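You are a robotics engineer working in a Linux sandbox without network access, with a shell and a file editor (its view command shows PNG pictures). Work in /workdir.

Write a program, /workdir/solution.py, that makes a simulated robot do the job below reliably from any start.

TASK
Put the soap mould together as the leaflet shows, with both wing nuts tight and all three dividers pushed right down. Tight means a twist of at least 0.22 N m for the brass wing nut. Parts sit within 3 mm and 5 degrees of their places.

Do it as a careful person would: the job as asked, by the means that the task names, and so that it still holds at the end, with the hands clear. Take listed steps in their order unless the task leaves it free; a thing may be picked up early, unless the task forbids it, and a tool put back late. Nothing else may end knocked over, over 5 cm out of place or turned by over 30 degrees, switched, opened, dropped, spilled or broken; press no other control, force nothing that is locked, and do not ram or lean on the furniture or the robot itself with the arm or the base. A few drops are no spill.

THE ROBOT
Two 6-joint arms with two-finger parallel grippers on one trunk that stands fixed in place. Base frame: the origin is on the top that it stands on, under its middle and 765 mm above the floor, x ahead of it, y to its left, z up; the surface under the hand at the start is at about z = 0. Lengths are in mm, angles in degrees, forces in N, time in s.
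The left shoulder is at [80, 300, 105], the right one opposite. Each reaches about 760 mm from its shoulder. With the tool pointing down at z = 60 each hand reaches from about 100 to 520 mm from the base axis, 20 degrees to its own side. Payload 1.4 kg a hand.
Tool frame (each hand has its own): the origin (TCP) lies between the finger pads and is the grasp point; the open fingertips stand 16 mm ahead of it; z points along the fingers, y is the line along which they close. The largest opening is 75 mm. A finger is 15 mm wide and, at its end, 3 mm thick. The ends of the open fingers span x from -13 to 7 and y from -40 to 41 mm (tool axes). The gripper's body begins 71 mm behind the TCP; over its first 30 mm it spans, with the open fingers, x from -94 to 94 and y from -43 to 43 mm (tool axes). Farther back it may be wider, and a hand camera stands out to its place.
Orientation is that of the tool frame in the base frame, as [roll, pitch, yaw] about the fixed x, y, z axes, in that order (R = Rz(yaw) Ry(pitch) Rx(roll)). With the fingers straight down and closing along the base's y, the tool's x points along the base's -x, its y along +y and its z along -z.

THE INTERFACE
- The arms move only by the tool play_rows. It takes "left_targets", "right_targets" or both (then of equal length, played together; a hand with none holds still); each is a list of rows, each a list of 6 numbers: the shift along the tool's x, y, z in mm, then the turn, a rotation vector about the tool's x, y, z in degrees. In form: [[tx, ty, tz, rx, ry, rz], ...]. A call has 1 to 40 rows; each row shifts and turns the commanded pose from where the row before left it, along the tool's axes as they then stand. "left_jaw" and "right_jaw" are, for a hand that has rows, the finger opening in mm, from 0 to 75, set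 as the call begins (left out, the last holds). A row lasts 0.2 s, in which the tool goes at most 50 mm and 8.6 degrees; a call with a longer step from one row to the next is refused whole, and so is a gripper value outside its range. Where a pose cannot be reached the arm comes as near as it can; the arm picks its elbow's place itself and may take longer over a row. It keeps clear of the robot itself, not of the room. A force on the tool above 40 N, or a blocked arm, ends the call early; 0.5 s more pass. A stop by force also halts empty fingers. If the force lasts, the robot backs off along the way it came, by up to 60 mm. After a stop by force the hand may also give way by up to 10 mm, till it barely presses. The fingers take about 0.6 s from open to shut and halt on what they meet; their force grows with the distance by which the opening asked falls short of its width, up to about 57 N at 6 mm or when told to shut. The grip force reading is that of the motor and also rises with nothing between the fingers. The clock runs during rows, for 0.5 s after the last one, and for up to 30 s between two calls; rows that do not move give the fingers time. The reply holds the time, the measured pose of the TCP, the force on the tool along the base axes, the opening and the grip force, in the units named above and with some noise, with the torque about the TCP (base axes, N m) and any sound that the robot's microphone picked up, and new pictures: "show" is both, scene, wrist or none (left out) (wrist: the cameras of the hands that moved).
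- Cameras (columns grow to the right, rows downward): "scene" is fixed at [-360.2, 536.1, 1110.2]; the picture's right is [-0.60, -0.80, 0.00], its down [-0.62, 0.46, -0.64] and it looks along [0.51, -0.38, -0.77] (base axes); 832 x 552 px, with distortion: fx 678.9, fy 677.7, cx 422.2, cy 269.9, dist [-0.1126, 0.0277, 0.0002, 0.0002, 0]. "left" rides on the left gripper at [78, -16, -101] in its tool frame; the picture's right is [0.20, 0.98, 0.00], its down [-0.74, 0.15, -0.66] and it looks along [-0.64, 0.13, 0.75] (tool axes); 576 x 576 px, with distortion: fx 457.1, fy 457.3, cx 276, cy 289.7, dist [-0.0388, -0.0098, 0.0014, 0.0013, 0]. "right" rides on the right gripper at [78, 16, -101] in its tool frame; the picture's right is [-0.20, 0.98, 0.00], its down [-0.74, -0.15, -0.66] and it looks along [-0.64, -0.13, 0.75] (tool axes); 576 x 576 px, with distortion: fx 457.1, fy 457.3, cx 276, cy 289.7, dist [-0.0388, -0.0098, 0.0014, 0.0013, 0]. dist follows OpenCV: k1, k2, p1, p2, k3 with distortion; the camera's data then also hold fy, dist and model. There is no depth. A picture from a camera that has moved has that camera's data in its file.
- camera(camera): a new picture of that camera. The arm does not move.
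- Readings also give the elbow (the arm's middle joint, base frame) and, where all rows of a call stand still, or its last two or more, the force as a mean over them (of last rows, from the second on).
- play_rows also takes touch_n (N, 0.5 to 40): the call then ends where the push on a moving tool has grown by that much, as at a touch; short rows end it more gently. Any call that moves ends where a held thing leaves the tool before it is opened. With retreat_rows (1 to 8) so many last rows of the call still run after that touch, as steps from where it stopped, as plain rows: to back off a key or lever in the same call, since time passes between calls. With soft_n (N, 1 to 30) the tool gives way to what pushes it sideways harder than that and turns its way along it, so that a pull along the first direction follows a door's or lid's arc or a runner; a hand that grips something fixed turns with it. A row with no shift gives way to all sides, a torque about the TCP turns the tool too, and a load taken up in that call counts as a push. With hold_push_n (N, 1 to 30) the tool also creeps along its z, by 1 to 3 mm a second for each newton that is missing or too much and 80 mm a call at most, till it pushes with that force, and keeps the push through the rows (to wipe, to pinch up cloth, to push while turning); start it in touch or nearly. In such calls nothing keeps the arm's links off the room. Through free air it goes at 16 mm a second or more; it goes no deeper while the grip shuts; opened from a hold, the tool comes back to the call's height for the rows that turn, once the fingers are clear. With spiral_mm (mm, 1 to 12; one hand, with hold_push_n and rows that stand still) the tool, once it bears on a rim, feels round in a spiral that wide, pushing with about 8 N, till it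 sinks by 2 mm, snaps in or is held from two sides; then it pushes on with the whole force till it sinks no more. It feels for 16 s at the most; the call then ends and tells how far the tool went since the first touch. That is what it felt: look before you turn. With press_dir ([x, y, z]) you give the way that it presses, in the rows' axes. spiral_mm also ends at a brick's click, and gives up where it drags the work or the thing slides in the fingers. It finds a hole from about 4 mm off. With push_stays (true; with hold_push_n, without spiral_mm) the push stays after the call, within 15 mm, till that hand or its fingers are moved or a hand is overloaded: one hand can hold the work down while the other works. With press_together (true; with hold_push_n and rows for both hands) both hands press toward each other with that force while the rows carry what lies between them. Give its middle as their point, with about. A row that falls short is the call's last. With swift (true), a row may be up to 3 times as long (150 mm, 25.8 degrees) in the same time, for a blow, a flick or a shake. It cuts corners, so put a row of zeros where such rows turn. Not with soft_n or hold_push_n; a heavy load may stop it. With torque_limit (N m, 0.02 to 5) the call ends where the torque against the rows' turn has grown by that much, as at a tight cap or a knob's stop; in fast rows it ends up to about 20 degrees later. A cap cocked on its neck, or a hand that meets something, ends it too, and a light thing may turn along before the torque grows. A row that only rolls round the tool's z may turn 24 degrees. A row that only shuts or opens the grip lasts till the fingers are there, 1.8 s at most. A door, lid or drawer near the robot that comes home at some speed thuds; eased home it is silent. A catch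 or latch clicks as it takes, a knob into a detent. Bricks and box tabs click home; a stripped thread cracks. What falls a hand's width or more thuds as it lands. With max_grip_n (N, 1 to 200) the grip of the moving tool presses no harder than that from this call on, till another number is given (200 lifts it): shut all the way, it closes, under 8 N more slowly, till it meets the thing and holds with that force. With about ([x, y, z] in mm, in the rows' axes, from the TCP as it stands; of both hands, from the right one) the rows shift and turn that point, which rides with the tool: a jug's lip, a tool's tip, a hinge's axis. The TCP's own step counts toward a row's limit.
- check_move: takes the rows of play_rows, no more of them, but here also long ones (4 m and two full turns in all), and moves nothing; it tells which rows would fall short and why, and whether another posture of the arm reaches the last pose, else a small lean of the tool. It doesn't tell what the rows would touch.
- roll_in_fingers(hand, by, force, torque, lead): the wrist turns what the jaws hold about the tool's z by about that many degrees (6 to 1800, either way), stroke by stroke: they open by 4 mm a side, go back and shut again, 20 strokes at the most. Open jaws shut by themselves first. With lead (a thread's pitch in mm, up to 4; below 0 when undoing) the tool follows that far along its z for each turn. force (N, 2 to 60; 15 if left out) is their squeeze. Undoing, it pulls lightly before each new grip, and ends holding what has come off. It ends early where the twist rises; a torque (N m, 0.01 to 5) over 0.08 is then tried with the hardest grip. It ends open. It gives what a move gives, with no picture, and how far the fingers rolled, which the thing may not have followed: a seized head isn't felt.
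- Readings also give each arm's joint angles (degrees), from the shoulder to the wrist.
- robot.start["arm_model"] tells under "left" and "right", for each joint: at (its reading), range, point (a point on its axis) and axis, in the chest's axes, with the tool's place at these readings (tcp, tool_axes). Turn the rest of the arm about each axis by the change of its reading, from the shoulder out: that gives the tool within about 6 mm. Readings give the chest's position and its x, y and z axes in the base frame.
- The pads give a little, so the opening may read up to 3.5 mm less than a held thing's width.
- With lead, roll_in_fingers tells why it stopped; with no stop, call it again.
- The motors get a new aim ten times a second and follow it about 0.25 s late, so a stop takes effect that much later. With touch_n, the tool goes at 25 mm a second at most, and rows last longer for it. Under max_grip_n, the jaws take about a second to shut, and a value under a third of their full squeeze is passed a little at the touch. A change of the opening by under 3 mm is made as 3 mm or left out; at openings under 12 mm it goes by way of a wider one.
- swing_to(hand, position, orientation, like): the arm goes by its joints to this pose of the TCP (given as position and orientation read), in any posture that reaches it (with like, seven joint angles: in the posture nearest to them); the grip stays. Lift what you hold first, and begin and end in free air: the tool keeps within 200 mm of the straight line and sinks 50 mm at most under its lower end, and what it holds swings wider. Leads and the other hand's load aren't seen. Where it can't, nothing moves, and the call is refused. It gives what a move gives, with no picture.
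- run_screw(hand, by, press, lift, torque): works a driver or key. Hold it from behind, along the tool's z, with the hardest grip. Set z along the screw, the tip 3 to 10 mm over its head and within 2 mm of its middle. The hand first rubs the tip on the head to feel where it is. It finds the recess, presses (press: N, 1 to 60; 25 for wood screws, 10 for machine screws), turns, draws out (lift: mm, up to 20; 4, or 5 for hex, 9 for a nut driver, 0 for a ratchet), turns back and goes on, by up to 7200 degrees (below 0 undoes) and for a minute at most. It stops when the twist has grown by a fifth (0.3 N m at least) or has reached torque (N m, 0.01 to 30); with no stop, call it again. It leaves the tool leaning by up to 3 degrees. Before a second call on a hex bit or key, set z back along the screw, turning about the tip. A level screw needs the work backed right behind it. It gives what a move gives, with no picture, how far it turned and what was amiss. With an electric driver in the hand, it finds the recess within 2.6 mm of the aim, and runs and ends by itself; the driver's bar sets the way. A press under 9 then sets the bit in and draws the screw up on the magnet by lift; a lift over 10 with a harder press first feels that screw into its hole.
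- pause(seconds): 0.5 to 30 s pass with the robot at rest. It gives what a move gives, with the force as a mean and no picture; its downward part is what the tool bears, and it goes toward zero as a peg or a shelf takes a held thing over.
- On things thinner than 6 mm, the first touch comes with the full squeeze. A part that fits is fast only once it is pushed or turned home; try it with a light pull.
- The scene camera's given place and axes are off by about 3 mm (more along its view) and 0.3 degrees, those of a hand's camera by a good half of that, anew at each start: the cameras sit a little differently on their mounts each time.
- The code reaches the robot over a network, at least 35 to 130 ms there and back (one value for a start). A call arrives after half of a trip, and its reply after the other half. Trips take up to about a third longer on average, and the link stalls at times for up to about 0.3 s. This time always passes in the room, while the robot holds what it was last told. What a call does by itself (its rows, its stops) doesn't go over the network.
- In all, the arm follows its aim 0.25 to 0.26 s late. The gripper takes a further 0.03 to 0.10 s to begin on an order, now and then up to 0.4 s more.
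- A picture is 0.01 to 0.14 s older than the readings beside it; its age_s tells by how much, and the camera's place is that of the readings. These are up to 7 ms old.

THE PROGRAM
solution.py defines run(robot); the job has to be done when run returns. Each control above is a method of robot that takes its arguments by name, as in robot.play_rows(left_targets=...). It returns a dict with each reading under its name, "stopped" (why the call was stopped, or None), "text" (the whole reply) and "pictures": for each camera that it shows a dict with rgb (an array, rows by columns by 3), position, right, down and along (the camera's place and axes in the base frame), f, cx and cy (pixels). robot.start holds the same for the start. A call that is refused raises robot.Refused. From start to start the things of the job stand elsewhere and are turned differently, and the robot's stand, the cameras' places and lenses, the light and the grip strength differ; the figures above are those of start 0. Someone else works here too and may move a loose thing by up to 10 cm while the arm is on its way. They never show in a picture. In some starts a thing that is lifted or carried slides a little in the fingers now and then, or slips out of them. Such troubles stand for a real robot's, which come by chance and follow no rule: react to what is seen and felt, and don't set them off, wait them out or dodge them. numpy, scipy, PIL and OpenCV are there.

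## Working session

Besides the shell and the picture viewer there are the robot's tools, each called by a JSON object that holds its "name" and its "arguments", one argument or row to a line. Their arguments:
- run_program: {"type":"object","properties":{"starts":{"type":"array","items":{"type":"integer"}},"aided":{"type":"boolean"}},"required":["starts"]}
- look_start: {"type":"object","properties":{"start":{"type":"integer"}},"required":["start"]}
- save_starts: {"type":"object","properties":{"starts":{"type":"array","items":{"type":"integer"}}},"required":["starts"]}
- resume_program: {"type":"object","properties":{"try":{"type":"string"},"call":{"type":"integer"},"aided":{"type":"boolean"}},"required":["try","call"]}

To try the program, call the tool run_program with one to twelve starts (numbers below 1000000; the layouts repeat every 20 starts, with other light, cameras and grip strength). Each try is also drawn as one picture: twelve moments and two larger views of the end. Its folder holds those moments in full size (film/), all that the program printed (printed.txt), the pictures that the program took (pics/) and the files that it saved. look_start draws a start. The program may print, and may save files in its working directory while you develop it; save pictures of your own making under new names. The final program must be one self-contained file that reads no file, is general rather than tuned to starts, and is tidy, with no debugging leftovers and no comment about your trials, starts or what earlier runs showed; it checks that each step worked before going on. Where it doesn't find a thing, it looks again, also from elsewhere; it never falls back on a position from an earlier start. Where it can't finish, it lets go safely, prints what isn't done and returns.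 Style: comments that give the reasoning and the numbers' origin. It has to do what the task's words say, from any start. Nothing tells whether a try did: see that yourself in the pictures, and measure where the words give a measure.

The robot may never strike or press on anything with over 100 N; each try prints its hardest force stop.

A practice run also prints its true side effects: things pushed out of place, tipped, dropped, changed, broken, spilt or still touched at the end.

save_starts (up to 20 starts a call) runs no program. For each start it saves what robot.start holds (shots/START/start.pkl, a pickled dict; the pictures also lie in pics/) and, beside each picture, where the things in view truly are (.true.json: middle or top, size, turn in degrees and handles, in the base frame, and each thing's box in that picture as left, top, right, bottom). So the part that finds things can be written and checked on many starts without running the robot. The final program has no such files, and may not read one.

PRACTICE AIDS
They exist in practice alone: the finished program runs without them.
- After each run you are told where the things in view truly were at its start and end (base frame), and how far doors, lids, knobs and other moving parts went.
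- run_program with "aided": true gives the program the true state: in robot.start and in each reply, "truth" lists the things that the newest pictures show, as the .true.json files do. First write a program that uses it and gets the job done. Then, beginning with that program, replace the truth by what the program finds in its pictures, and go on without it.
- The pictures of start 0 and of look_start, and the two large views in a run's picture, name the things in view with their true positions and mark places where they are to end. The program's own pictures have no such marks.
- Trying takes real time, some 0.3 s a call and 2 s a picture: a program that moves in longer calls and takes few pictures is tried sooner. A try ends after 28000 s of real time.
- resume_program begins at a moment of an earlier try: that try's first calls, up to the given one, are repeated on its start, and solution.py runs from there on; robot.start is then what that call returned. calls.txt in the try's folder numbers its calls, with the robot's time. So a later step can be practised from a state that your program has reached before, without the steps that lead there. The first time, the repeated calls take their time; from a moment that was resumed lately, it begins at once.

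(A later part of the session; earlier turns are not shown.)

```bash
cd /workdir && cat src/80_job.py
```

```text
# ----------------------------------------------------------------------------
# The job
# ----------------------------------------------------------------------------

class Descent:
    """Lowers a held part onto a seat, a pose on the base.

    Friction leaves the soft joints a few millimetres off their aim, by much the same
    each time that they go the same way; so the aim is offset by what the readings show.
    """

    def __init__(self, arm, seat):
        self.arm, self.part, self.seat = arm, arm.load, seat
        self.offset = np.zeros(6)
        self.nudge = np.zeros(6)        # where it wants to be, from the target: the way in may lie a little off

    def target(self):
        return self.arm.world.base.pose() @ self.seat

    def tool(self, height, offset=(0,) * 6):
        return self.target() @ shift(z=height) @ to_pose(offset) @ inverse(self.part.relative())

    def error(self):
        return to_vector(inverse(self.target()) @ self.part.pose())

    def height(self):
        return self.error()[2]

    def move(self, height, step=3.0):
        self.arm.move(self.arm.steps(self.tool(height, self.offset + self.nudge), step))
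        dev("   move", height, self.error(), self.arm.limb.force, self.offset)  # dev

    def learn(self, gain):
        """Offsets the aim by a share of the present error; more than 4 mm or 1 degree isn't friction."""
        limit = np.array([4, 4, 0, 1, 1, 1])
        self.offset = np.clip(self.offset - gain * (self.error() - self.nudge), -limit, limit)

    def near(self, height):
        """Comes down to just over a height, in steps from which it learns."""
        for above, gain in ((7.0, 0.8), (3.5, 0.6), (0.5, 0.5)):
            if self.height() > height + above + 2.5:
                self.move(height + above, 5 if above > 5 else 2)
                self.learn(gain)

    def try_elsewhere(self, tipped):
        """After landing on a rim. If that tipped the part in the fingers, the way in lies toward the end that sank."""
        x, y = self.arm.random.normal(0, 0.5, 2)
        self.nudge[:2] = np.clip(self.nudge[0] + 0.7 * np.sign(tipped), -1.4, 1.4) + x / 3 if abs(tipped) > 0.8 else x, y
        self.offset /= 2


class Screwing:
    """Screws down a nut that sits on its stud: half a turn by the wing tips, let go, swing back, and so on."""

    TIGHT = 0.34        # N m as read: the 0.22 asked for, and up to 0.1 that is only the joints' friction
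    OPEN = 66.0         # the fingers pass the wings by 10 mm

    def __init__(self, arms, world, nut):
        self.world, self.nut = world, nut
        self.arm = min(arms, key=lambda arm: norm(foot(arm.side)[:3, 3] - nut.middle()))
        self.stud = shift(np.copysign(STUD_X, nut.relative()[0, 3]), 0, WALL_TOP)
        self.offset = np.zeros(3)       # what the arm needs on top of a position to come to it
        self.yaws = self.choose_arc()

    def state(self):
        """The nut's turn, and its height over the lug."""
        T = inverse(self.stud) @ self.nut.relative()
        return yaw_of(T), np.clip(T[2, 3], 0, NUT_BITES)

    def note(self, yaw, height):
        """Puts the nut's model at that turn and height on its stud."""
        self.nut.place(self.world.base, self.stud @ shift(z=height) @ turn(Z, yaw), sigmas(0.4, 0.5, 0.5, 2))

    def tool(self, yaw, height):
        return self.world.base.pose() @ self.stud @ shift(z=height) @ turn(Z, yaw) @ self.grasp

    def reached(self, yaw):
        """The turn (near that one) and the height at which the hand is."""
        T = inverse(self.tool(yaw, 0) @ inverse(self.grasp)) @ self.arm.pose() @ inverse(self.grasp)
        return yaw + yaw_of(T), T[2, 3]

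    def room(self, q):
        """For postures: the degrees left to the joints' ends, with 3 mm of room from the robot counted as one."""
        gaps = np.minimum(self.arm.own_gap(q, self.OPEN), self.arm.gap_to_other(q, Arm.PARKED, self.OPEN) - 12)
        return np.minimum(joint_margin(q), np.nan_to_num(gaps) / 3) - 20 * self.arm.shuns(q)

    def choose_arc(self):
        """Picks the hand's lean, and 195 degrees of turn, that leave the joints and the robot's body most room."""
        arm, yaws, best = self.arm, np.arange(0, 560, 5.0), (-np.inf,)
        for lean in (0, -7, 7, -14, 14, -21, 21):
            # With the wing tips 10 mm ahead of the TCP, the fingertips stay 6 mm or more over the lug.
            self.grasp = shift(z=WING_TIP[1]) @ turn(X, lean) @ turn(Z, 90) @ pinch(-2.5, 10)
            room = self.room(arm.limb.solve(self.tool(yaws, NUT_BITES)))
            room = np.lib.stride_tricks.sliding_window_view(room, 40).min(1)
            first = np.argmax(room)
            best = max(best, (min(room[first], 12) - abs(lean) / 7, self.grasp, yaws[first:first + 40]), key=lambda b: b[0])
        dev("arc", best[0], tilt_of(best[1] @ DOWN), best[2][0])  # dev
        self.grasp = best[1]
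        return best[2]

    def arc(self, start, end, height, rate):
        """Aims (as read) that turn the hand about the stud, by at most `rate` degrees a row."""
        yaws = np.linspace(start, end, int(abs(end - start) / rate) + 2)[1:]
        return list(self.arm.as_read(shift(*self.offset) @ self.tool(yaws, height)))

    def look(self):
        """Measures where the mould has got to, for each stroke may shift it, and how the wings stand."""
        arm, nut, base = self.arm, self.nut, self.world.base
        base.loosen(sigmas(1.5, 0, 0, 0.6))
        shown, share = arm.snap([nut])[nut]
        if base.suspect:
            raise Trouble("the base isn't where it was")
        if shown > World.ENOUGH and share < World.FITS + 0.1:
            yaw, height = self.state()
            poses = base.pose() @ self.stud @ shift(z=height) @ turn(Z, np.arange(0, 180, 12.0))
            found = Hunt(self.world, nut).choose(self.world.view(arm.name, arm.picture), poses, sigmas(0.7, 1.5, 1, 7))
            self.note(yaw_of(inverse(base.pose()) @ nut.pose()) if found else yaw, height)
            nut.suspect &= not (found or nut.fast)
            dev("  wings", found, yaw, self.state())  # dev
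            if nut.suspect:
                raise Trouble("the nut isn't on its stud")

    def come_down(self):
        """Lowers the open hand round the nut, at the turn where the arm reaches highest."""
        arm = self.arm
        arm.other.park()
        q = arm.limb.solve(self.tool(self.yaws, LIFT))
        best = np.argmax(self.room(q).clip(max=10) + self.yaws / 200)
        arm.travel(q[best], self.OPEN)
        self.look()
        arm.go(self.tool(self.yaws[best], self.state()[1]), step=6)
        return self.yaws[best]

    def swing(self, yaw, height):
        """Opens the hand and turns it round the nut; the still rows give the fingers time."""
        self.arm.move([self.arm.aim] * 4 + self.arc(self.here, yaw, height, 15), self.OPEN, swift=True)
        self.here = yaw

    def swing_back(self, look, behind=0.0, below=0.0):
        """Swings back as far as the arc allows: to the wing tips, or that many degrees behind and mm below them."""
        first = self.yaws[0] + 12
        for again in (False, True):
            yaw, height = np.add(self.state(), (behind, -below))
            if not again or abs((yaw - self.here + 90) % 180 - 90) > 6:
                self.swing(first + (yaw - first) % 180, height)
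                self.offset[2] += 0.6 * (height - self.reached(self.here)[1])
                if look and not again:
                    self.look()

    def stroke(self, look):
        """Takes the nut by its wing tips and turns it as far as the arc goes. Returns whether it resisted."""
        arm, end = self.arm, self.yaws[0]
        self.swing_back(look)
        arm.set_jaw(0)
        if abs(arm.limb.opening + 1 - 2 * WING_TIP[0]) > 2.5:
            raise Trouble("the fingers miss the nut's wings")
        # Aiming 2 mm low presses with about 4 N: the thread catches, and the mould stays down.
        # As the turn begins, friction alone lets the torque grow by up to 0.2 N m.
        height = self.state()[1]
        stopped = arm.play(self.arc(self.here, end, height - 2, 8.2) + self.arc(end, end, height - 2, 1) * 2, torque_limit=0.3)
        yaw = self.reached((self.here + end) / 2)[0]
        height -= PITCH * (self.here - yaw) / 360
        dev("  stroke", self.here - yaw, self.reached(yaw)[1], height, arm.limb.opening, arm.limb.force, arm.limb.torque[2])  # dev
        self.note(yaw, height)
        self.here = yaw if stopped else end
        if stopped:
            self.offset = (arm.pose() - self.tool(yaw, height - 1))[:3, 3]      # a stop resets the command
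        if height < NUT_BITES - PITCH:
            for part in [self.nut] + self.world.of("side") + self.world.of("end"):
                part.fast = True
        return bool(stopped)

    def tighten(self):
        """Turns the nut on in small steps, reading the twist at rest. Returns whether it got tight within the arc.

        The wing tips would slip from the pads at 0.3 N m. So now the fingers take the boss, with the wings between them.
        """
        arm, twists, behind = self.arm, [0.0], 80
        self.swing_back(True, behind, 3)
        arm.set_jaw(0)
        height = self.state()[1]
        # Readings scatter by some 0.03 N m, so two in a row have to agree. The twist grows by 0.1 N m in 15 degrees.
        while min(twists[-2:]) < self.TIGHT and self.here > self.yaws[0]:
            self.here = max(self.here - np.clip(75 * (self.TIGHT - twists[-1]), 4, 12), self.yaws[0])
            arm.move(self.arc(self.here, self.here, height - 5, 1) * 4)
            twists.append(arm.limb.torque[2])
            dev("  twist", self.here, twists[-1], arm.limb.opening, arm.limb.force, self.reached(self.here)[1])  # dev
        self.note(self.reached(self.here)[0] - behind, height)
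        return min(twists[-2:]) >= self.TIGHT

    def run(self):
        """Screws the nut down and tightens it; a last picture has to show it down on the lug."""
        entry = self.here = self.come_down()
        # 12 half turns bring it down, and the thread may take two more to catch. The arc may run out once in tightening.
        tight = any(self.stroke(look=number % 2 == 1) and (self.tighten() or self.tighten()) for number in range(22))
        self.swing(entry, 2)
        self.arm.go(self.tool(entry, LIFT), step=8)
        self.look()
        dev("tight", tight / 50, self.state(), to_vector(self.world.base.pose()))  # dev
        if not tight or self.state()[1] > 4:
            raise Trouble("the nut doesn't screw down")
        self.nut.home = True


class Job:
    """Finds the things, and fills the mould's seats one after the other."""

    # Where the boards, the base and the leaflet are looked for first: x, y, and the usual turn.
    AREAS = {"right board": ((200, 440), (-380, -80), 0), "left board": ((200, 480), (180, 480), 0),
             "base": ((200, 380), (-100, 220), 90), "leaflet": ((470, 680), (-120, 240), 90)}
    PATIENCE = 3600.0       # seconds; the job takes about 1000

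    def __init__(self, robot):
        self.robot, self.world = robot, World(robot.start)
        self.left, self.right = self.arms = [Arm(robot, self.world, name) for name in ("left", "right")]
        self.left.other, self.right.other = self.right, self.left
        self.misses = collections.Counter()     # failed grips on each part since it was last moved
        self.pushes = collections.Counter()     # how often each part had to be pushed
        self.jams = collections.Counter()       # how often each part wouldn't go in
        self.presses = collections.Counter()    # how often the fingertips have pressed each divider

    def find(self, view, body):
        """Looks for a large thing all over its area of the overview."""
        xs, ys, yaw = self.AREAS[body.kind]
        x, y = grid(np.arange(*xs, 7.0), np.arange(*ys, 7.0))
        hunt = Hunt(self.world, body)
        poses = hunt.guess(view, turn(Z, yaw + np.arange(-20, 21, 4.0)), np.c_[x, y, 0 * x], 12, 5)
        body.suspect = not hunt.choose(view, poses, sigmas(6, 0.3, 0.05, 2.5))
        for b in hunt.group:
            b.known = True
        dev("find", body.kind, to_vector(body.pose()), body.suspect)  # dev

    def park(self):
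        """Parks both arms; one that is hemmed in by the other goes second."""
        for arm in self.arms + self.arms[:1]:
            with contextlib.suppress(NoWay):
                arm.park()

    def overview(self):
        return self.robot.camera(camera="scene")["pictures"]["scene"]

    def survey(self):
        """Finds the large things. Seeing them from several postures also tells where the arms truly are."""
        world, pictures = self.world, self.robot.start["pictures"]
        view = world.view("scene", pictures["scene"])
        large = (world.right_board, world.left_board, world.base, world.leaflet)
        for body in large:
            self.find(view, body)
        world.see(view)
        for arm in self.arms:
            world.see(world.view(arm.name, pictures[arm.name]))
        self.park()
        # With the arms out of the way, what they hid shows better.
        view = world.view("scene", self.overview())
        for body in large:
            if body.suspect:
                self.find(view, body)
        for arm in self.arms:
            arm.snap()
        world.see(view)
        for arm, board in ((self.left, world.left_board), (self.right, world.right_board)):
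            arm.look_at(world.base.middle(), [world.base], 300)
            arm.look_at(board.middle(), [board], 260)
        # The nuts lie loose; the search for them begins at the free end of their board.
        for nut in world.of("nut"):
            nut.place(None, world.right_board.pose() @ shift(-100, 30, BOARD_TOP), np.zeros(6))

    def visit(self, body, place, unlike=(), placed=True):
        """Looks closely at a place with the nearer free hand; if the body is `placed` there, so that it shows well.

        Returns that arm and the verdicts, or two None.
        """
        distance = np.clip(140 + body.shape.radius, 170, 280) if body.known or body.kind == "nut" else 270
        for arm in sorted(self.arms, key=lambda arm: -arm.side * place[1]):
            verdict = None if arm.load else arm.look_at(place, [body] * placed, distance, unlike)
            if verdict is not None:
                return arm, verdict
        return None, None

    def confirm(self, body, unlike=()):
        """Whether a close look, or else a second one from another side, bears out where a thing is thought to be."""
        for _ in range(2):
            arm, verdict = self.visit(body, body.middle(), unlike)
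            if arm is None:
                return not body.suspect
            if verdict[body][1] > self.world.FITS + 0.07:
                return True
            unlike = [*unlike, arm.line_of_sight(body.middle())]
        return False

    def examine(self, body, place, patience=1):
        """Whether a lost thing turns up near a place; it gives up after `patience` looks that show nothing."""
< truncated lines 294-546 >
...hows.
            if gate or goal == lowest or felt[2] > goal + 3:
                world.base.loosen(sigmas(0.5, 0, 0, 0.2))
                self.gauge(arm, eye, 1)
            height, tipped = proud(part, descent.error()), descent.error()[4] - felt[4]
            dev("  down?", descent.error(), height, tipped)  # dev
            if height < down or goal + 3 < height < snug:
                break
            if height > goal + 5:
                pecks += 1
                if pecks > 8:
                    # Every second time, it is put down and looked at afresh.
                    self.jams[part] += 1
                    part.known = self.jams[part] % 2 == 1
                    raise Trouble(f"the {part.kind} doesn't go in")
                gates.insert(0, max(gate, felt[2], 4))
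                descent.try_elsewhere(tipped * (part.kind != "nut"))
                descent.move(gates[0] + 10)
        dev("seated", part.kind, descent.error(), pecks)  # dev
        self.leave_seated(descent, eye)

    def leave_seated(self, descent, eye):
        """Lets go of a part that has been lowered into its seat, and checks that it stays there."""
        arm, part, world = descent.arm, descent.part, self.world
        self.release(arm, world.base)
        if part.kind in DIVIDERS:
            # One that fits loosely drops the rest of the way.
            part.place(world.base, shift(z=-descent.height() / 2) @ part.relative(), sigmas(1, 4, 1.5, 0.7))
        share = max(hand.snap([part])[part][1] for hand in dict.fromkeys((arm, eye)))
        dev("left", part.kind, descent.error(), share)  # dev
        part.suspect = False
        if not ((share > World.FITS or self.confirm(part)) and self.note_seat(part)):
            part.known = False
            raise Trouble(f"the {part.kind} doesn't sit right")

    def settle(self, part):
        """Brings a divider that stands in its seat right home."""
        if part.kind == "short" and not self.presses[part]:
            # It mostly drops home by itself, and pressing could only swivel it.
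            self.measure(part)
            if part.home or part.seat is None:
                return
        if abs(yaw_of(inverse(seat_of(part)) @ part.relative())) > SQUARE:
            self.square_up(part)
        else:
            self.press_home(part)

    def square_up(self, part):
        """Turns a swivelled divider square where it stands; if it were lifted, the other dividers might come along."""
        seat = seat_of(part)
        hold = Plan(self.arms, self.world, part, seat[None]).in_place()
        self.grasp(part, hold)
        descent = Descent(hold.arm, seat)
        for _ in range(2):
            descent.move(descent.height() - 1, 1)
            descent.learn(0.8)
        dev("squared", descent.error())  # dev
        self.leave_seated(descent, descent.arm)

    def press_home(self, part):
        """Presses a divider down with the shut fingertips: the long one on its higher half, a short one on its middle."""
        length, top = part.shape.corners[:, [0, 2]].max(0) * (part.kind == "long", 1)
        spot = lambda: part.pose() @ shift(length * np.clip(40 * part.pose()[2, 0], -0.55, 0.55), 0, top)
        costs = [awkwardness(arm, arm.terrain(), shift(z=3) @ spot()[None], PRESSERS, 0, [shift(z=LIFT) @ spot()[None]])[0]
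                 for arm in self.arms]
        side, number = np.unravel_index(np.argmin(costs), np.shape(costs))
        arm, hand = self.arms[side], PRESSERS.poses[number]
        self.presses[part] += 1
        if np.isfinite(np.min(costs)):
            dev("press", part.kind, arm.name, np.min(costs), to_vector(part.relative()))  # dev
            arm.travel(arm.limb.solve(shift(z=LIFT) @ spot() @ hand), 60)
            if self.gainsays(arm, part):
                return self.search(part)
            arm.set_jaw(0)
            arm.go(shift(z=4) @ spot() @ hand, 1.5, step=6)
            arm.bear_down()
            arm.go(shift(z=LIFT) @ spot() @ hand, step=8)
        self.measure(part)

    def measure(self, part):
        """Looks how far down a divider is, and how square."""
        part.loosen(sigmas(0.5, 1.5 + 3 * (not part.home), *((1.5, 0.3) if part.kind == "long" else (0.5, 2.5))))
        if not (self.confirm(part) and self.note_seat(part)):
            self.search(part)
        dev("measured", part.kind, part.seat, part.home, to_vector(part.relative()))  # dev

    def release(self, arm, support):
        """Eases off, so that the soft arm won't spring forward, then opens and rises. The part now rests on the support."""
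        part = arm.load
        arm.play(arm.steps(shift(z=-1) @ arm.pose(), 3))
        part.place(support, inverse(support.pose()) @ part.pose() if support else part.pose(), sigmas(1.5, 1.5, 1.5, 1))
        arm.load = None
        arm.set_jaw(min(arm.limb.opening + 1 + LEAVE_GAP, 75))
        arm.go(shift(z=LIFT) @ arm.pose(), step=8)

    def set_down(self, arm, place):
        """Lowers the load onto a resting place, 4 mm at a time till it sinks no more, and lets go."""
        part = arm.load
        floor = apply(place, part.shape.corners)[:, 2].min()
        tool = lambda height: shift(z=height) @ place @ inverse(part.relative())
        height = lambda: apply(part.pose(), part.shape.corners)[:, 2].min() - floor
        arm.require(arm.limb.solve(tool(0)))
        arm.travel(arm.limb.solve(tool(LIFT - 10)))
        if part.known:
            self.check_load(arm)
        arm.go(tool(6), step=6)
        for _ in range(6):
            before = height()
            arm.play(arm.steps(tool(before - 4), 2))
            dev("lower", height(), arm.limb.force)  # dev
            if height() > before - 1.5 or height() < -1:
                break
        self.release(arm, None)
        if part.kind == "nut":
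            part.known = False      # it rocks as it comes to rest, so it is looked for anew
        elif part.known:
            arm.snap([part])
        dev("  set down", to_vector(inverse(place) @ part.pose()), tilt_of(part.pose()))  # dev

    def let_go(self, arm):
        """Puts the load down however it is held, at a near spot where it gets lowest; it may tip over there."""
        part = arm.load
        points = np.vstack([hand_points(arm.side, arm.limb.opening + TAKE_GAP), arm.load_points(250)])
        x, y = handy_spots(self.world, 20.0)
        spot, yaw = grid(range(len(x)), (0, -30, 30, -60, 60, 90))
        tools = shift(x[spot], y[spot]) @ turn(Z, yaw) @ shift(*-arm.pose()[:2, 3]) @ arm.pose()
        points = apply(tools, points)
        terrain = arm.terrain()
        drop, roomy = ((points[..., 2] - terrain.under(points, margin)).min(1) for margin in (3, 30))
        q = arm.limb.solve(shift(z=-drop) @ tools)
        merit = drop + roomy - 0.05 * norm(tools[:, :2, 3] - arm.pose()[:2, 3], axis=1)
        possible = (joint_margin(q) > 8) & (arm.own_gap(q) > 25) & (arm.link_gap(q, terrain) > 10) & ~arm.shuns(q)
        best = np.argmax(np.where(possible, merit, -np.inf))
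        part.known = False
        self.set_down(arm, shift(z=-drop[best]) @ tools[best] @ part.relative())

    def push(self, plan):
        """Pushes a loose part to a better spot with the fingertips. Returns whether there was a way to."""
        part = plan.part
        arm, first, way = plan.push(self.left.random, self.pushes[part])
        self.pushes[part] += 1
        if arm:
            dev("push", part.kind, arm.name, to_vector(first), way)  # dev
            arm.set_jaw(PUSHERS.width)
            arm.require(arm.limb.solve(first))
            arm.travel(arm.limb.solve(shift(z=LIFT) @ first))
            arm.snap()
            part.known, self.misses[part] = False, 0
            arm.go(first, 2, step=5)
            # In stretches of some 25 mm, so that the height is put right between them.
            count = int(norm(way) / 30) + 1
            for pose in between(first, shift(*way) @ first, np.arange(1, count + 1) / count):
                arm.go(pose, step=5)
                part.place(None, shift(*(0.7 * way / count)) @ part.pose(), np.zeros(6))
            arm.go(shift(z=LIFT) @ arm.pose(), step=8)
        return arm is not None

    def strays(self):
        """The loose parts that lie on the base or reach over it. They are in the way, so they go first."""
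        base = self.world.base
        loose = [part for part in self.world.known() if part.kind in GRASPS and part.parent is None]
        back, half = inverse(base.pose()), base.shape.corners[:, :2].max(0)
        return [part for part in loose if (np.abs(apply(back @ part.pose(), part.shape.points)[:, :2]) < half).all(1).any()]

    def clear_away(self, part):
        """Moves a stray part whose turn hasn't come, with any grasp or else by a push. Returns whether there was a way to."""
        plan = Plan(self.arms, self.world, part, seats_of(part.kind)[0])
        carry = plan.cheapest(plan.options, [plan.taking(*option)[None] for option in plan.options])
        dev("clear away", part.kind, carry.cost)  # dev
        if np.isinf(carry.cost) or self.misses[part] > 3:
            return self.push(plan)
        self.take(part, carry.hold)
        self.let_go(carry.hold.arm)
        return True

    def choose(self, kind, number):
        """Picks the part for a seat, and the first carry."""
        world, options = self.world, []
        parts = [part for part in world.of(kind) if part.seat is None]
        parts = [part for part in self.strays() if part.kind == kind] or parts
        moves = [(part, number, 0) for part in parts]
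        if (kind, number) == ("short", 1):
            # A short divider can't be stood on the table, but it can wait for another grasp in the near seat.
            near = [part for part in world.of(kind) if part.seat == 0]
            moves += [(part, 1, Plan.HOP) for part in near]
            moves += [(part, 0, Plan.HOP) for part in parts if not near]
        for part, seat, extra in moves:
            plan = Plan(self.arms, world, part, seats_of(kind)[seat])
            carry = plan.from_rest()
            options.append((carry.cost + extra, plan, carry))
        return min(options, key=lambda option: option[0])[1:]

    def fit(self, kind, number):
        """Makes one move toward filling a seat: a carry, or the screwing or pressing down of what stands there."""
        world = self.world
        part = next((part for part in world.of(kind) if part.seat == number), None)
        if part and kind == "nut":
            return Screwing(self.arms, world, part).run()
        if part:
            return self.settle(part)
        arm = next((arm for arm in self.arms if arm.load), None)
        if arm and arm.load.kind != kind:
            self.let_go(arm)
            return
        if arm:
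            plan = Plan(self.arms, world, arm.load, seats_of(kind)[number])
        elif any(self.clear_away(part) for part in self.strays() if part.kind != kind):
            return
        else:
            plan, carry = self.choose(kind, number)
            hopeless = carry.cost > Plan.PUSH or self.misses[plan.part] > 3
            if hopeless and plan.part.parent is None and self.push(plan):
                return
            if not np.isfinite(carry.cost):
                plan.part.suspect = True
                raise Trouble(f"no way to bring the {kind} to its place")
            arm = carry.hold.arm
            dev("carry", kind, arm.name, carry.cost, carry.seat is not None, to_vector(carry.hold.grasp), to_vector(carry.place))  # dev
            self.take(plan.part, carry.hold)
        carry = plan.from_hand(arm)
        dev("held", carry.cost, carry.seat is not None, carry.heir is not None, to_vector(carry.hold.grasp), to_vector(carry.place))  # dev
        if not np.isfinite(carry.cost):
            self.let_go(arm)
        elif carry.heir:
            self.pass_over(carry)
        elif carry.seat is None:
            self.set_down(arm, carry.place)
        else:
            self.insert(arm, carry.seat)

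    def open_steps(self):
        """The leaflet's steps that are still to do. The far short divider goes first, for it may need the near seat."""
        steps = [("side", 0), ("side", 1), ("end", 0), ("end", 1), ("nut", 0), ("nut", 1), ("long", 0), ("short", 1), ("short", 0)]
        return [(kind, number) for kind, number in steps
                if not any(part.seat == number and part.home for part in self.world.of(kind))]

    def recover(self):
        """After trouble: the hands let go of all but their loads and rise clear; a load that sits badly is put down."""
        for arm in self.arms:
            if not arm.load and arm.jaw < 1:
                arm.set_jaw(min(arm.limb.opening + 10, 75))
            arm.rise_clear()
            if arm.load and not arm.load.known:
                self.let_go(arm)

    def assemble(self):
        """Works through the steps. After any trouble it looks again and plans afresh from what it finds."""
        tries, stuck = collections.Counter(), False
        while self.open_steps():
            step = self.open_steps()[0]
            # What was in an arm's way a while ago needn't be any longer.
            if tries[step] % 5 == 0:
                for arm in self.arms:
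                    arm.refused = arm.refused[:0]
            tries[step] += 1
            if tries[step] > 25 or self.left.limb.time > self.PATIENCE:
                raise Trouble(f"the {step[0]} can't be fitted")
            try:
                if stuck:
                    self.recover()
                stuck = False
                self.review(self.world.bodies)
                if step in self.open_steps()[:1]:
                    self.fit(*step)
                # The short dividers ride on the long one, so if they are still down at the end, all three are.
                for part in [] if self.open_steps() else self.world.of("short"):
                    self.measure(part)
            except Trouble as trouble:
                dev("TROUBLE", trouble)  # dev
                stuck = True
            checkpoint(self, step[0] + "_stuck" * stuck)  # dev

    def finish(self):
        """Leaves the hands empty and clear, and says what isn't done."""
        with contextlib.suppress(Trouble):
            self.recover()
        for arm in self.arms:
            with contextlib.suppress(Trouble):
                if arm.load:
                    self.let_go(arm)
        with contextlib.suppress(Trouble):
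            self.park()
        undone = ", ".join(f"{kind} {number + 1}" for kind, number in self.open_steps())
        print(f"Not done: {undone}." if undone else "The mould is together.")

    def run(self):
        try:
            self.survey()
            checkpoint(self, "survey")  # dev
            self.assemble()
        except (Trouble, self.robot.Refused) as trouble:
            print(f"Giving up: {trouble}.")
        self.finish()


def run(robot):
    Job(robot).run()
```

```bash
cd /workdir && sed -n 290,550p src/80_job.py
```

```text
        return False

    def examine(self, body, place, patience=1):
        """Whether a lost thing turns up near a place; it gives up after `patience` looks that show nothing."""
        hunt, first, unlike, votes = Hunt(self.world, body), place, [], 0
        while patience and len(unlike) < 5:
            arm, _ = self.visit(body, place, unlike, votes > 0)
            if arm is None:
                break
            votes = hunt.add(arm.name, arm.picture, place)
            if votes > 1:
                body.known = True
                self.world.see(self.world.view(arm.name, arm.picture), [body])
                dev("found", body.kind, body.middle(), tilt_of(body.pose()))  # dev
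                return True
            patience -= votes < 1
            place = body.middle() if votes > 0 else first
            unlike.append(arm.line_of_sight(place))
        body.place(None, shift(*(first - body.shape.middle)), np.zeros(6))
        return False

    def haunts(self, body):
        """Where to look for a lost thing, and how patiently: where it was, where the overview hints, then all over."""
        last = body.middle() * (1, 1, 0) + (0, 0, 20)
        yield last, 2
        self.park()
        Hunt(self.world, body).add("scene", self.overview(), last)
        yield body.middle(), 2
        x, y = grid((130, 280, 430), np.arange(-450, 451, 150.0))
        for places in np.array_split(sorted(np.c_[x, y, 0 * x + 20], key=lambda place: norm(place - last)), (4, 10)):
            yield from ((place, 1) for place in places)
            yield last, 3

    def search(self, body):
        """Finds a thing anew."""
        body.known, body.seat, body.home = False, None, False
        for haunt in self.haunts(body):
            if self.examine(body, *haunt):
                break
            # In falling, it may have knocked a larger thing out of place, and be taken to lie behind that.
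            self.review(self.world.bodies[:self.world.bodies.index(body)])
        else:
            raise Trouble(f"the {body.kind} is lost")
        if body.kind in GRASPS:
            self.note_seat(body)

    def note_seat(self, part):
        """If a part stands in one of its seats, it rides on the base from now on. Returns whether it does."""
        nut, short, divider = part.kind == "nut", part.kind == "short", part.kind in DIVIDERS
        base, pose = self.world.base, part.pose()
        # Down in the mould a short divider's slot doesn't show; but upside down it couldn't have got there.
        if short and pose[2, 2] < 0:
            pose = pose @ part.shape.turned_over(X)
        # A divider is judged by its upper edge: the rest lies in shade, where it may seem to lean as it can't.
        mark = shift(*(part.shape.middle * (1, 1, 1 + divider)))
        most_aside, most_height, most_lean, most_swivel = SEATED[part.kind]
        for number, seats in enumerate(seats_of(part.kind)):
            seat, off = min(zip(seats, inverse(base.pose() @ seats @ mark) @ pose @ mark), key=lambda pair: abs(yaw_of(pair[1])))
            error = np.r_[off[:3, 3], 0, -off[2, 0] / RAD, yaw_of(off)]
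            # The walls keep a short divider level, better than the pictures can tell.
            height = error[2] if short else proud(part, error)
            if norm(error[:2]) < most_aside and height < most_height and tilt_of(off) < most_lean and abs(error[5]) < most_swivel:
                # The pictures are good to about 1 mm; the oftener a divider was pressed, the likelier that is all it is.
                allowed = min(1.4 + 0.5 * self.presses[part], 3) if divider else 3
                unpressed = part.kind == "long" and not self.presses[part]
                part.seat, part.home = number, height < allowed and abs(error[5]) < SQUARE and not (nut or unpressed)
                # Of the errors, it keeps those that its seat has the play for.
                kept = (0, 0, 1, 0, 0, 1) if nut or short else (1, 0.5, not part.home, 0, not part.home, 0)
                part.place(base, seat @ to_pose(error * kept), sigmas(0.4, 0.7, 1, 2) if nut or short else sigmas(0.4, 0.4, 0.3, 0.1))
                self.world.of("long")[0].fast |= short
                return True
        return False

    def review(self, bodies):
        """Makes sure of each of these things that is missing or that a picture has cast doubt on.

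        It goes round twice, for the looks at one thing may show that another has moved.
        """
        for body in bodies * 2:
            if body is not self.world.leaflet and body not in (self.left.load, self.right.load):
                doubtful = body.suspect and not body.fast
                if not body.known or (doubtful and (body.kind == "nut" or not self.confirm(body))):
                    self.search(body)
                body.suspect = False

    def gainsays(self, arm, body):
        """Takes a picture. Returns whether the thing ought to show in it where it is thought to be, and doesn't."""
        shown, share = arm.snap([body])[body]
        body.suspect = shown > 2 and share < World.FITS
        return body.suspect

    def miss(self, part, hold, why):
        """Gives up a grip. If that happens twice running, the next one will be different."""
        part.suspect = True
        self.misses[part] += 1
        if self.misses[part] > 1:
            hold.arm.shun(hold.arm.limb.solve(part.pose() @ hold.grasp))
        raise Trouble(f"the {part.kind} {why}")

    def seize(self, part, hold, way, stages):
        """Brings the open hand in along a direction, looking from each of these distances, and shuts it on the part."""
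        arm, terrain = hold.arm, hold.arm.terrain(without=part)
        for distance in (*stages, 0):
            if self.gainsays(arm, part):
                self.miss(part, hold, "isn't where it was")
            # The part may prove to lie a little lower or more aslant than the plan took it to.
            points = apply(part.pose() @ hold.grasp, hand_points(arm.side, hold.opening))
            dip = (terrain.under(points) + 1 - points[:, 2]).max().clip(0)
            if dip > 5:
                self.miss(part, hold, "has shifted")
            grasp = shift(z=dip) @ part.pose() @ hold.grasp
            arm.go(shift(*(distance * way)) @ grasp, 1.5 if hold.press or not distance else None, step=8 if distance else 4)
        if hold.press:
            arm.move(arm.steps(shift(*(-hold.press * way)) @ grasp, 2))
        off = to_vector(inverse(part.pose() @ hold.grasp) @ arm.pose())
        arm.set_jaw(0)
        dev("gripped", off, arm.limb.opening, "tilt", tilt_of(arm.pose() @ DOWN), "sink", self.world.sinking(part), arm.limb.force[2])  # dev
        # The pads give, so the opening reads a little under the width.
        if abs(arm.limb.opening + 1.2 - hold.width) > 2.4 + hold.slack:
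            self.miss(part, hold, f"holds the fingers {arm.limb.opening} mm apart")
        self.misses[part] = self.presses[part] = 0
        # The pads centre the part, and square it up if it has flat faces.
        flat = part.kind != "nut"
        off *= (1, 0, 1, 0, 1, 0) if flat else (1, 0, 1, 1, 1, 1)
        if isinstance(part.parent, Body):
            part.parent.loosen(sigmas(0.7, 0, 0, 0.3))
        part.place(arm.limb.tool, inverse(hold.grasp @ to_pose(off)), np.zeros(6))
        part.loosen((1.2, 0.4, 1.2, 0.8 if hold.width < 50 else 2.5, 1.2, 0.8) if flat else (1.5, 0.4, 1.5, 4, 10, 4), shift())
        arm.load, arm.grip, part.seat, part.home = part, arm.limb.opening, None, False

    def gauge(self, arm, eye, slid):
        """Measures anew how a part sits in the hand, for it may have tipped, or slid by about that many mm.

        Returns False if the picture shows that it isn't anywhere near there.
        """
        part, pads = arm.load, shift(-2, 0, 10)
        before, doubt = part.relative(), np.array([slid, 0.1, slid, 0.2, 4, 0.2])
        part.loosen(doubt, pads)
        shown, share = eye.snap([part])[part]
        if shown < World.ENOUGH or share > World.FITS + 0.12:
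            return True
        view = self.world.view(eye.name, eye.picture)
        tipped = arm.pose() @ pads @ turn(Y, np.arange(-30, 31, 5.0)) @ inverse(pads) @ before
        sunk = shift(z=-slid * np.array([2.5, 5, 7.5, 10])) @ arm.pose() @ before
        found = Hunt(self.world, part).choose(view, [*tipped, *sunk], 1.5 * doubt, arm.pose() @ pads)
        part.place(arm.limb.tool, inverse(arm.pose()) @ part.pose() if found else before, doubt + 0.5, pads)
        self.world.see(view, [part])
        dev("  gauge", found, to_vector(inverse(before) @ part.relative()))  # dev
        return not part.suspect

    def check_load(self, arm):
        """Looks whether the part is still in the hand, and how."""
        if not self.gauge(arm, arm, 3):
            arm.load.known = False
            raise Trouble(f"the {arm.load.kind} has slid in the fingers")

    def grasp(self, part, hold):
        """Grips a part where it rests."""
        arm, grasp = hold.arm, part.pose() @ hold.grasp
        raised = shift(z=np.clip(self.world.sinking(part), 0, 3)) @ grasp
        (way,), (length,) = run_ins(arm, arm.terrain(without=part), part, raised[None], hold.opening)
        arm.set_jaw(hold.opening)
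        try:
            arm.require(arm.limb.solve(grasp))
            arm.travel(arm.limb.solve(arm.clear_above(shift(*(length * way[:2]), LIFT) @ grasp)))
        except NoWay:
            arm.shun(arm.limb.solve(grasp))
            raise
        if part.kind == "nut":
            # Its height is known best from what it rests on; it may have rocked or rolled since it was seen.
            part.place(None, shift(z=np.clip(self.world.sinking(part), -4, 4)) @ part.pose(), sigmas(2, 0.7, 0, 2))
            part.loosen((0, 0, 0, 10, 2, 4), part.pose() @ shift(z=9))
        self.seize(part, hold, way, [12] if way[2] > 0.95 else [length, min(length, 12)])

    def take(self, part, hold):
        """Picks a part up, and checks how it has come to sit in the hand."""
        arm, lift, seat = hold.arm, lift_of(self.world, part), None if part.seat is None else seat_of(part)
        self.grasp(part, hold)
        lifted = shift(z=lift) @ arm.pose()
        if seat is not None:
            self.unslot(Descent(arm, seat))
        arm.go(lifted, step=8)
        arm.rise_clear()
        self.check_load(arm)
        # If it has slid down in the fingers, it may not be clear yet.
        arm.rise_clear()

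    def unslot(self, descent):
        """Draws a short divider just out of its slot. If the long one comes along, both go back while the ribs guide it."""
        long = self.world.of("long")[0]
        descent.move(GATES["short"][-1] + 4)
        if self.gainsays(descent.arm, long):
            descent.move(7)
            long.loosen(sigmas(1, 4, 1.5, 0.3))
            long.home = False
            self.leave_seated(descent, descent.arm)
            raise Trouble("the long divider clings to the short one")

    def pass_over(self, carry):
        """Passes the load to the other hand."""
        giver, heir, hold = carry.hold.arm, carry.heir.arm, carry.heir
        part, away = giver.load, shift(z=-Meeting.AWAY)
        if not heir.parked():
            self.park()
        giver.travel(giver.limb.solve(carry.place @ inverse(part.relative())))
        self.check_load(giver)
        carry.hold.grasp = inverse(part.relative())
        if np.isinf(Meeting(part, carry.hold, hold).tightness(4.5)):
            raise Trouble(f"the {part.kind} has slid in the fingers")
        heir.travel(heir.limb.solve(part.pose() @ hold.grasp @ away), hold.opening)
        try:
            self.seize(part, hold, -heir.pose()[:3, 2], [35, 12])
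            giver.load = None
        finally:
            leaver = giver if heir.load else heir
            leaver.set_jaw(min(giver.limb.opening + 1 + LEAVE_GAP, 75) if heir.load else hold.opening)
            leaver.go(leaver.pose() @ away, step=8)
        self.check_load(heir)

    def hover(self, arm, seat):
        """Brings the part over its seat. Returns the descent, and the hand to watch it: if it can, the other one."""
        part = arm.load
        descent = Descent(arm, seat)
        entry = ENTRY[part.kind]
        arm.require(arm.limb.solve(descent.tool(0)))
        arm.travel(arm.limb.solve(descent.tool(entry + HOVER)))
        self.check_load(arm)
        target = descent.target()[:3, 3] + (0, 0, entry)
        # The hand's own camera looks along the pads, so the other one had best look across them.
        along = unit(np.cross(arm.pose()[:3, 1], UP))
        unlike = [arm.line_of_sight(target), unit(along - (0, 0, 0.7)), unit(-along - (0, 0, 0.7))]
        verdict = arm.other.look_at(target, [part, self.world.base], 200 if part.kind == "nut" else 240,
                                    unlike, [arm.limb.solve(descent.tool(0))])
        if self.world.base.suspect:
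            raise Trouble("the base isn't where it was")
        if verdict and verdict[part][1] < World.FITS + 0.1:
            self.gauge(arm, arm.other, 3)
        dev("hover", descent.error(), "in hand", to_vector(part.relative()))  # dev
        return descent, arm.other if verdict else arm

    def insert(self, arm, seat):
        """Lowers the load into a seat. Where it lands on a rim instead, it is lifted a little and aimed anew."""
        part, world = arm.load, self.world
        descent, eye = self.hover(arm, seat)
        checkpoint(self, "hover", arm=arm, seat=seat)  # dev
        # A divider is only set into its push fit: it would slide in the fingers if they pressed it home.
        lowest, down, snug = (7, 12.5, SNUG) if part.kind in DIVIDERS else (-6, 2.5, 0)
        gates, pecks = list(GATES[part.kind]), 0
        while True:
            gate = gates.pop(0) if gates else 0
            if gate:
                descent.near(gate)
            # 8 mm beyond a rim, the soft arm presses with under 25 N.
            goal = max(gate - 8 if gate else descent.height() - 14, lowest)
            descent.move(goal)
            felt = descent.error()
            # A rim under one end tips the part with next to no force, which only a picture shows.
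            if gate or goal == lowest or felt[2] > goal + 3:
                world.base.loosen(sigmas(0.5, 0, 0, 0.2))
                self.gauge(arm, eye, 1)
            height, tipped = proud(part, descent.error()), descent.error()[4] - felt[4]
```

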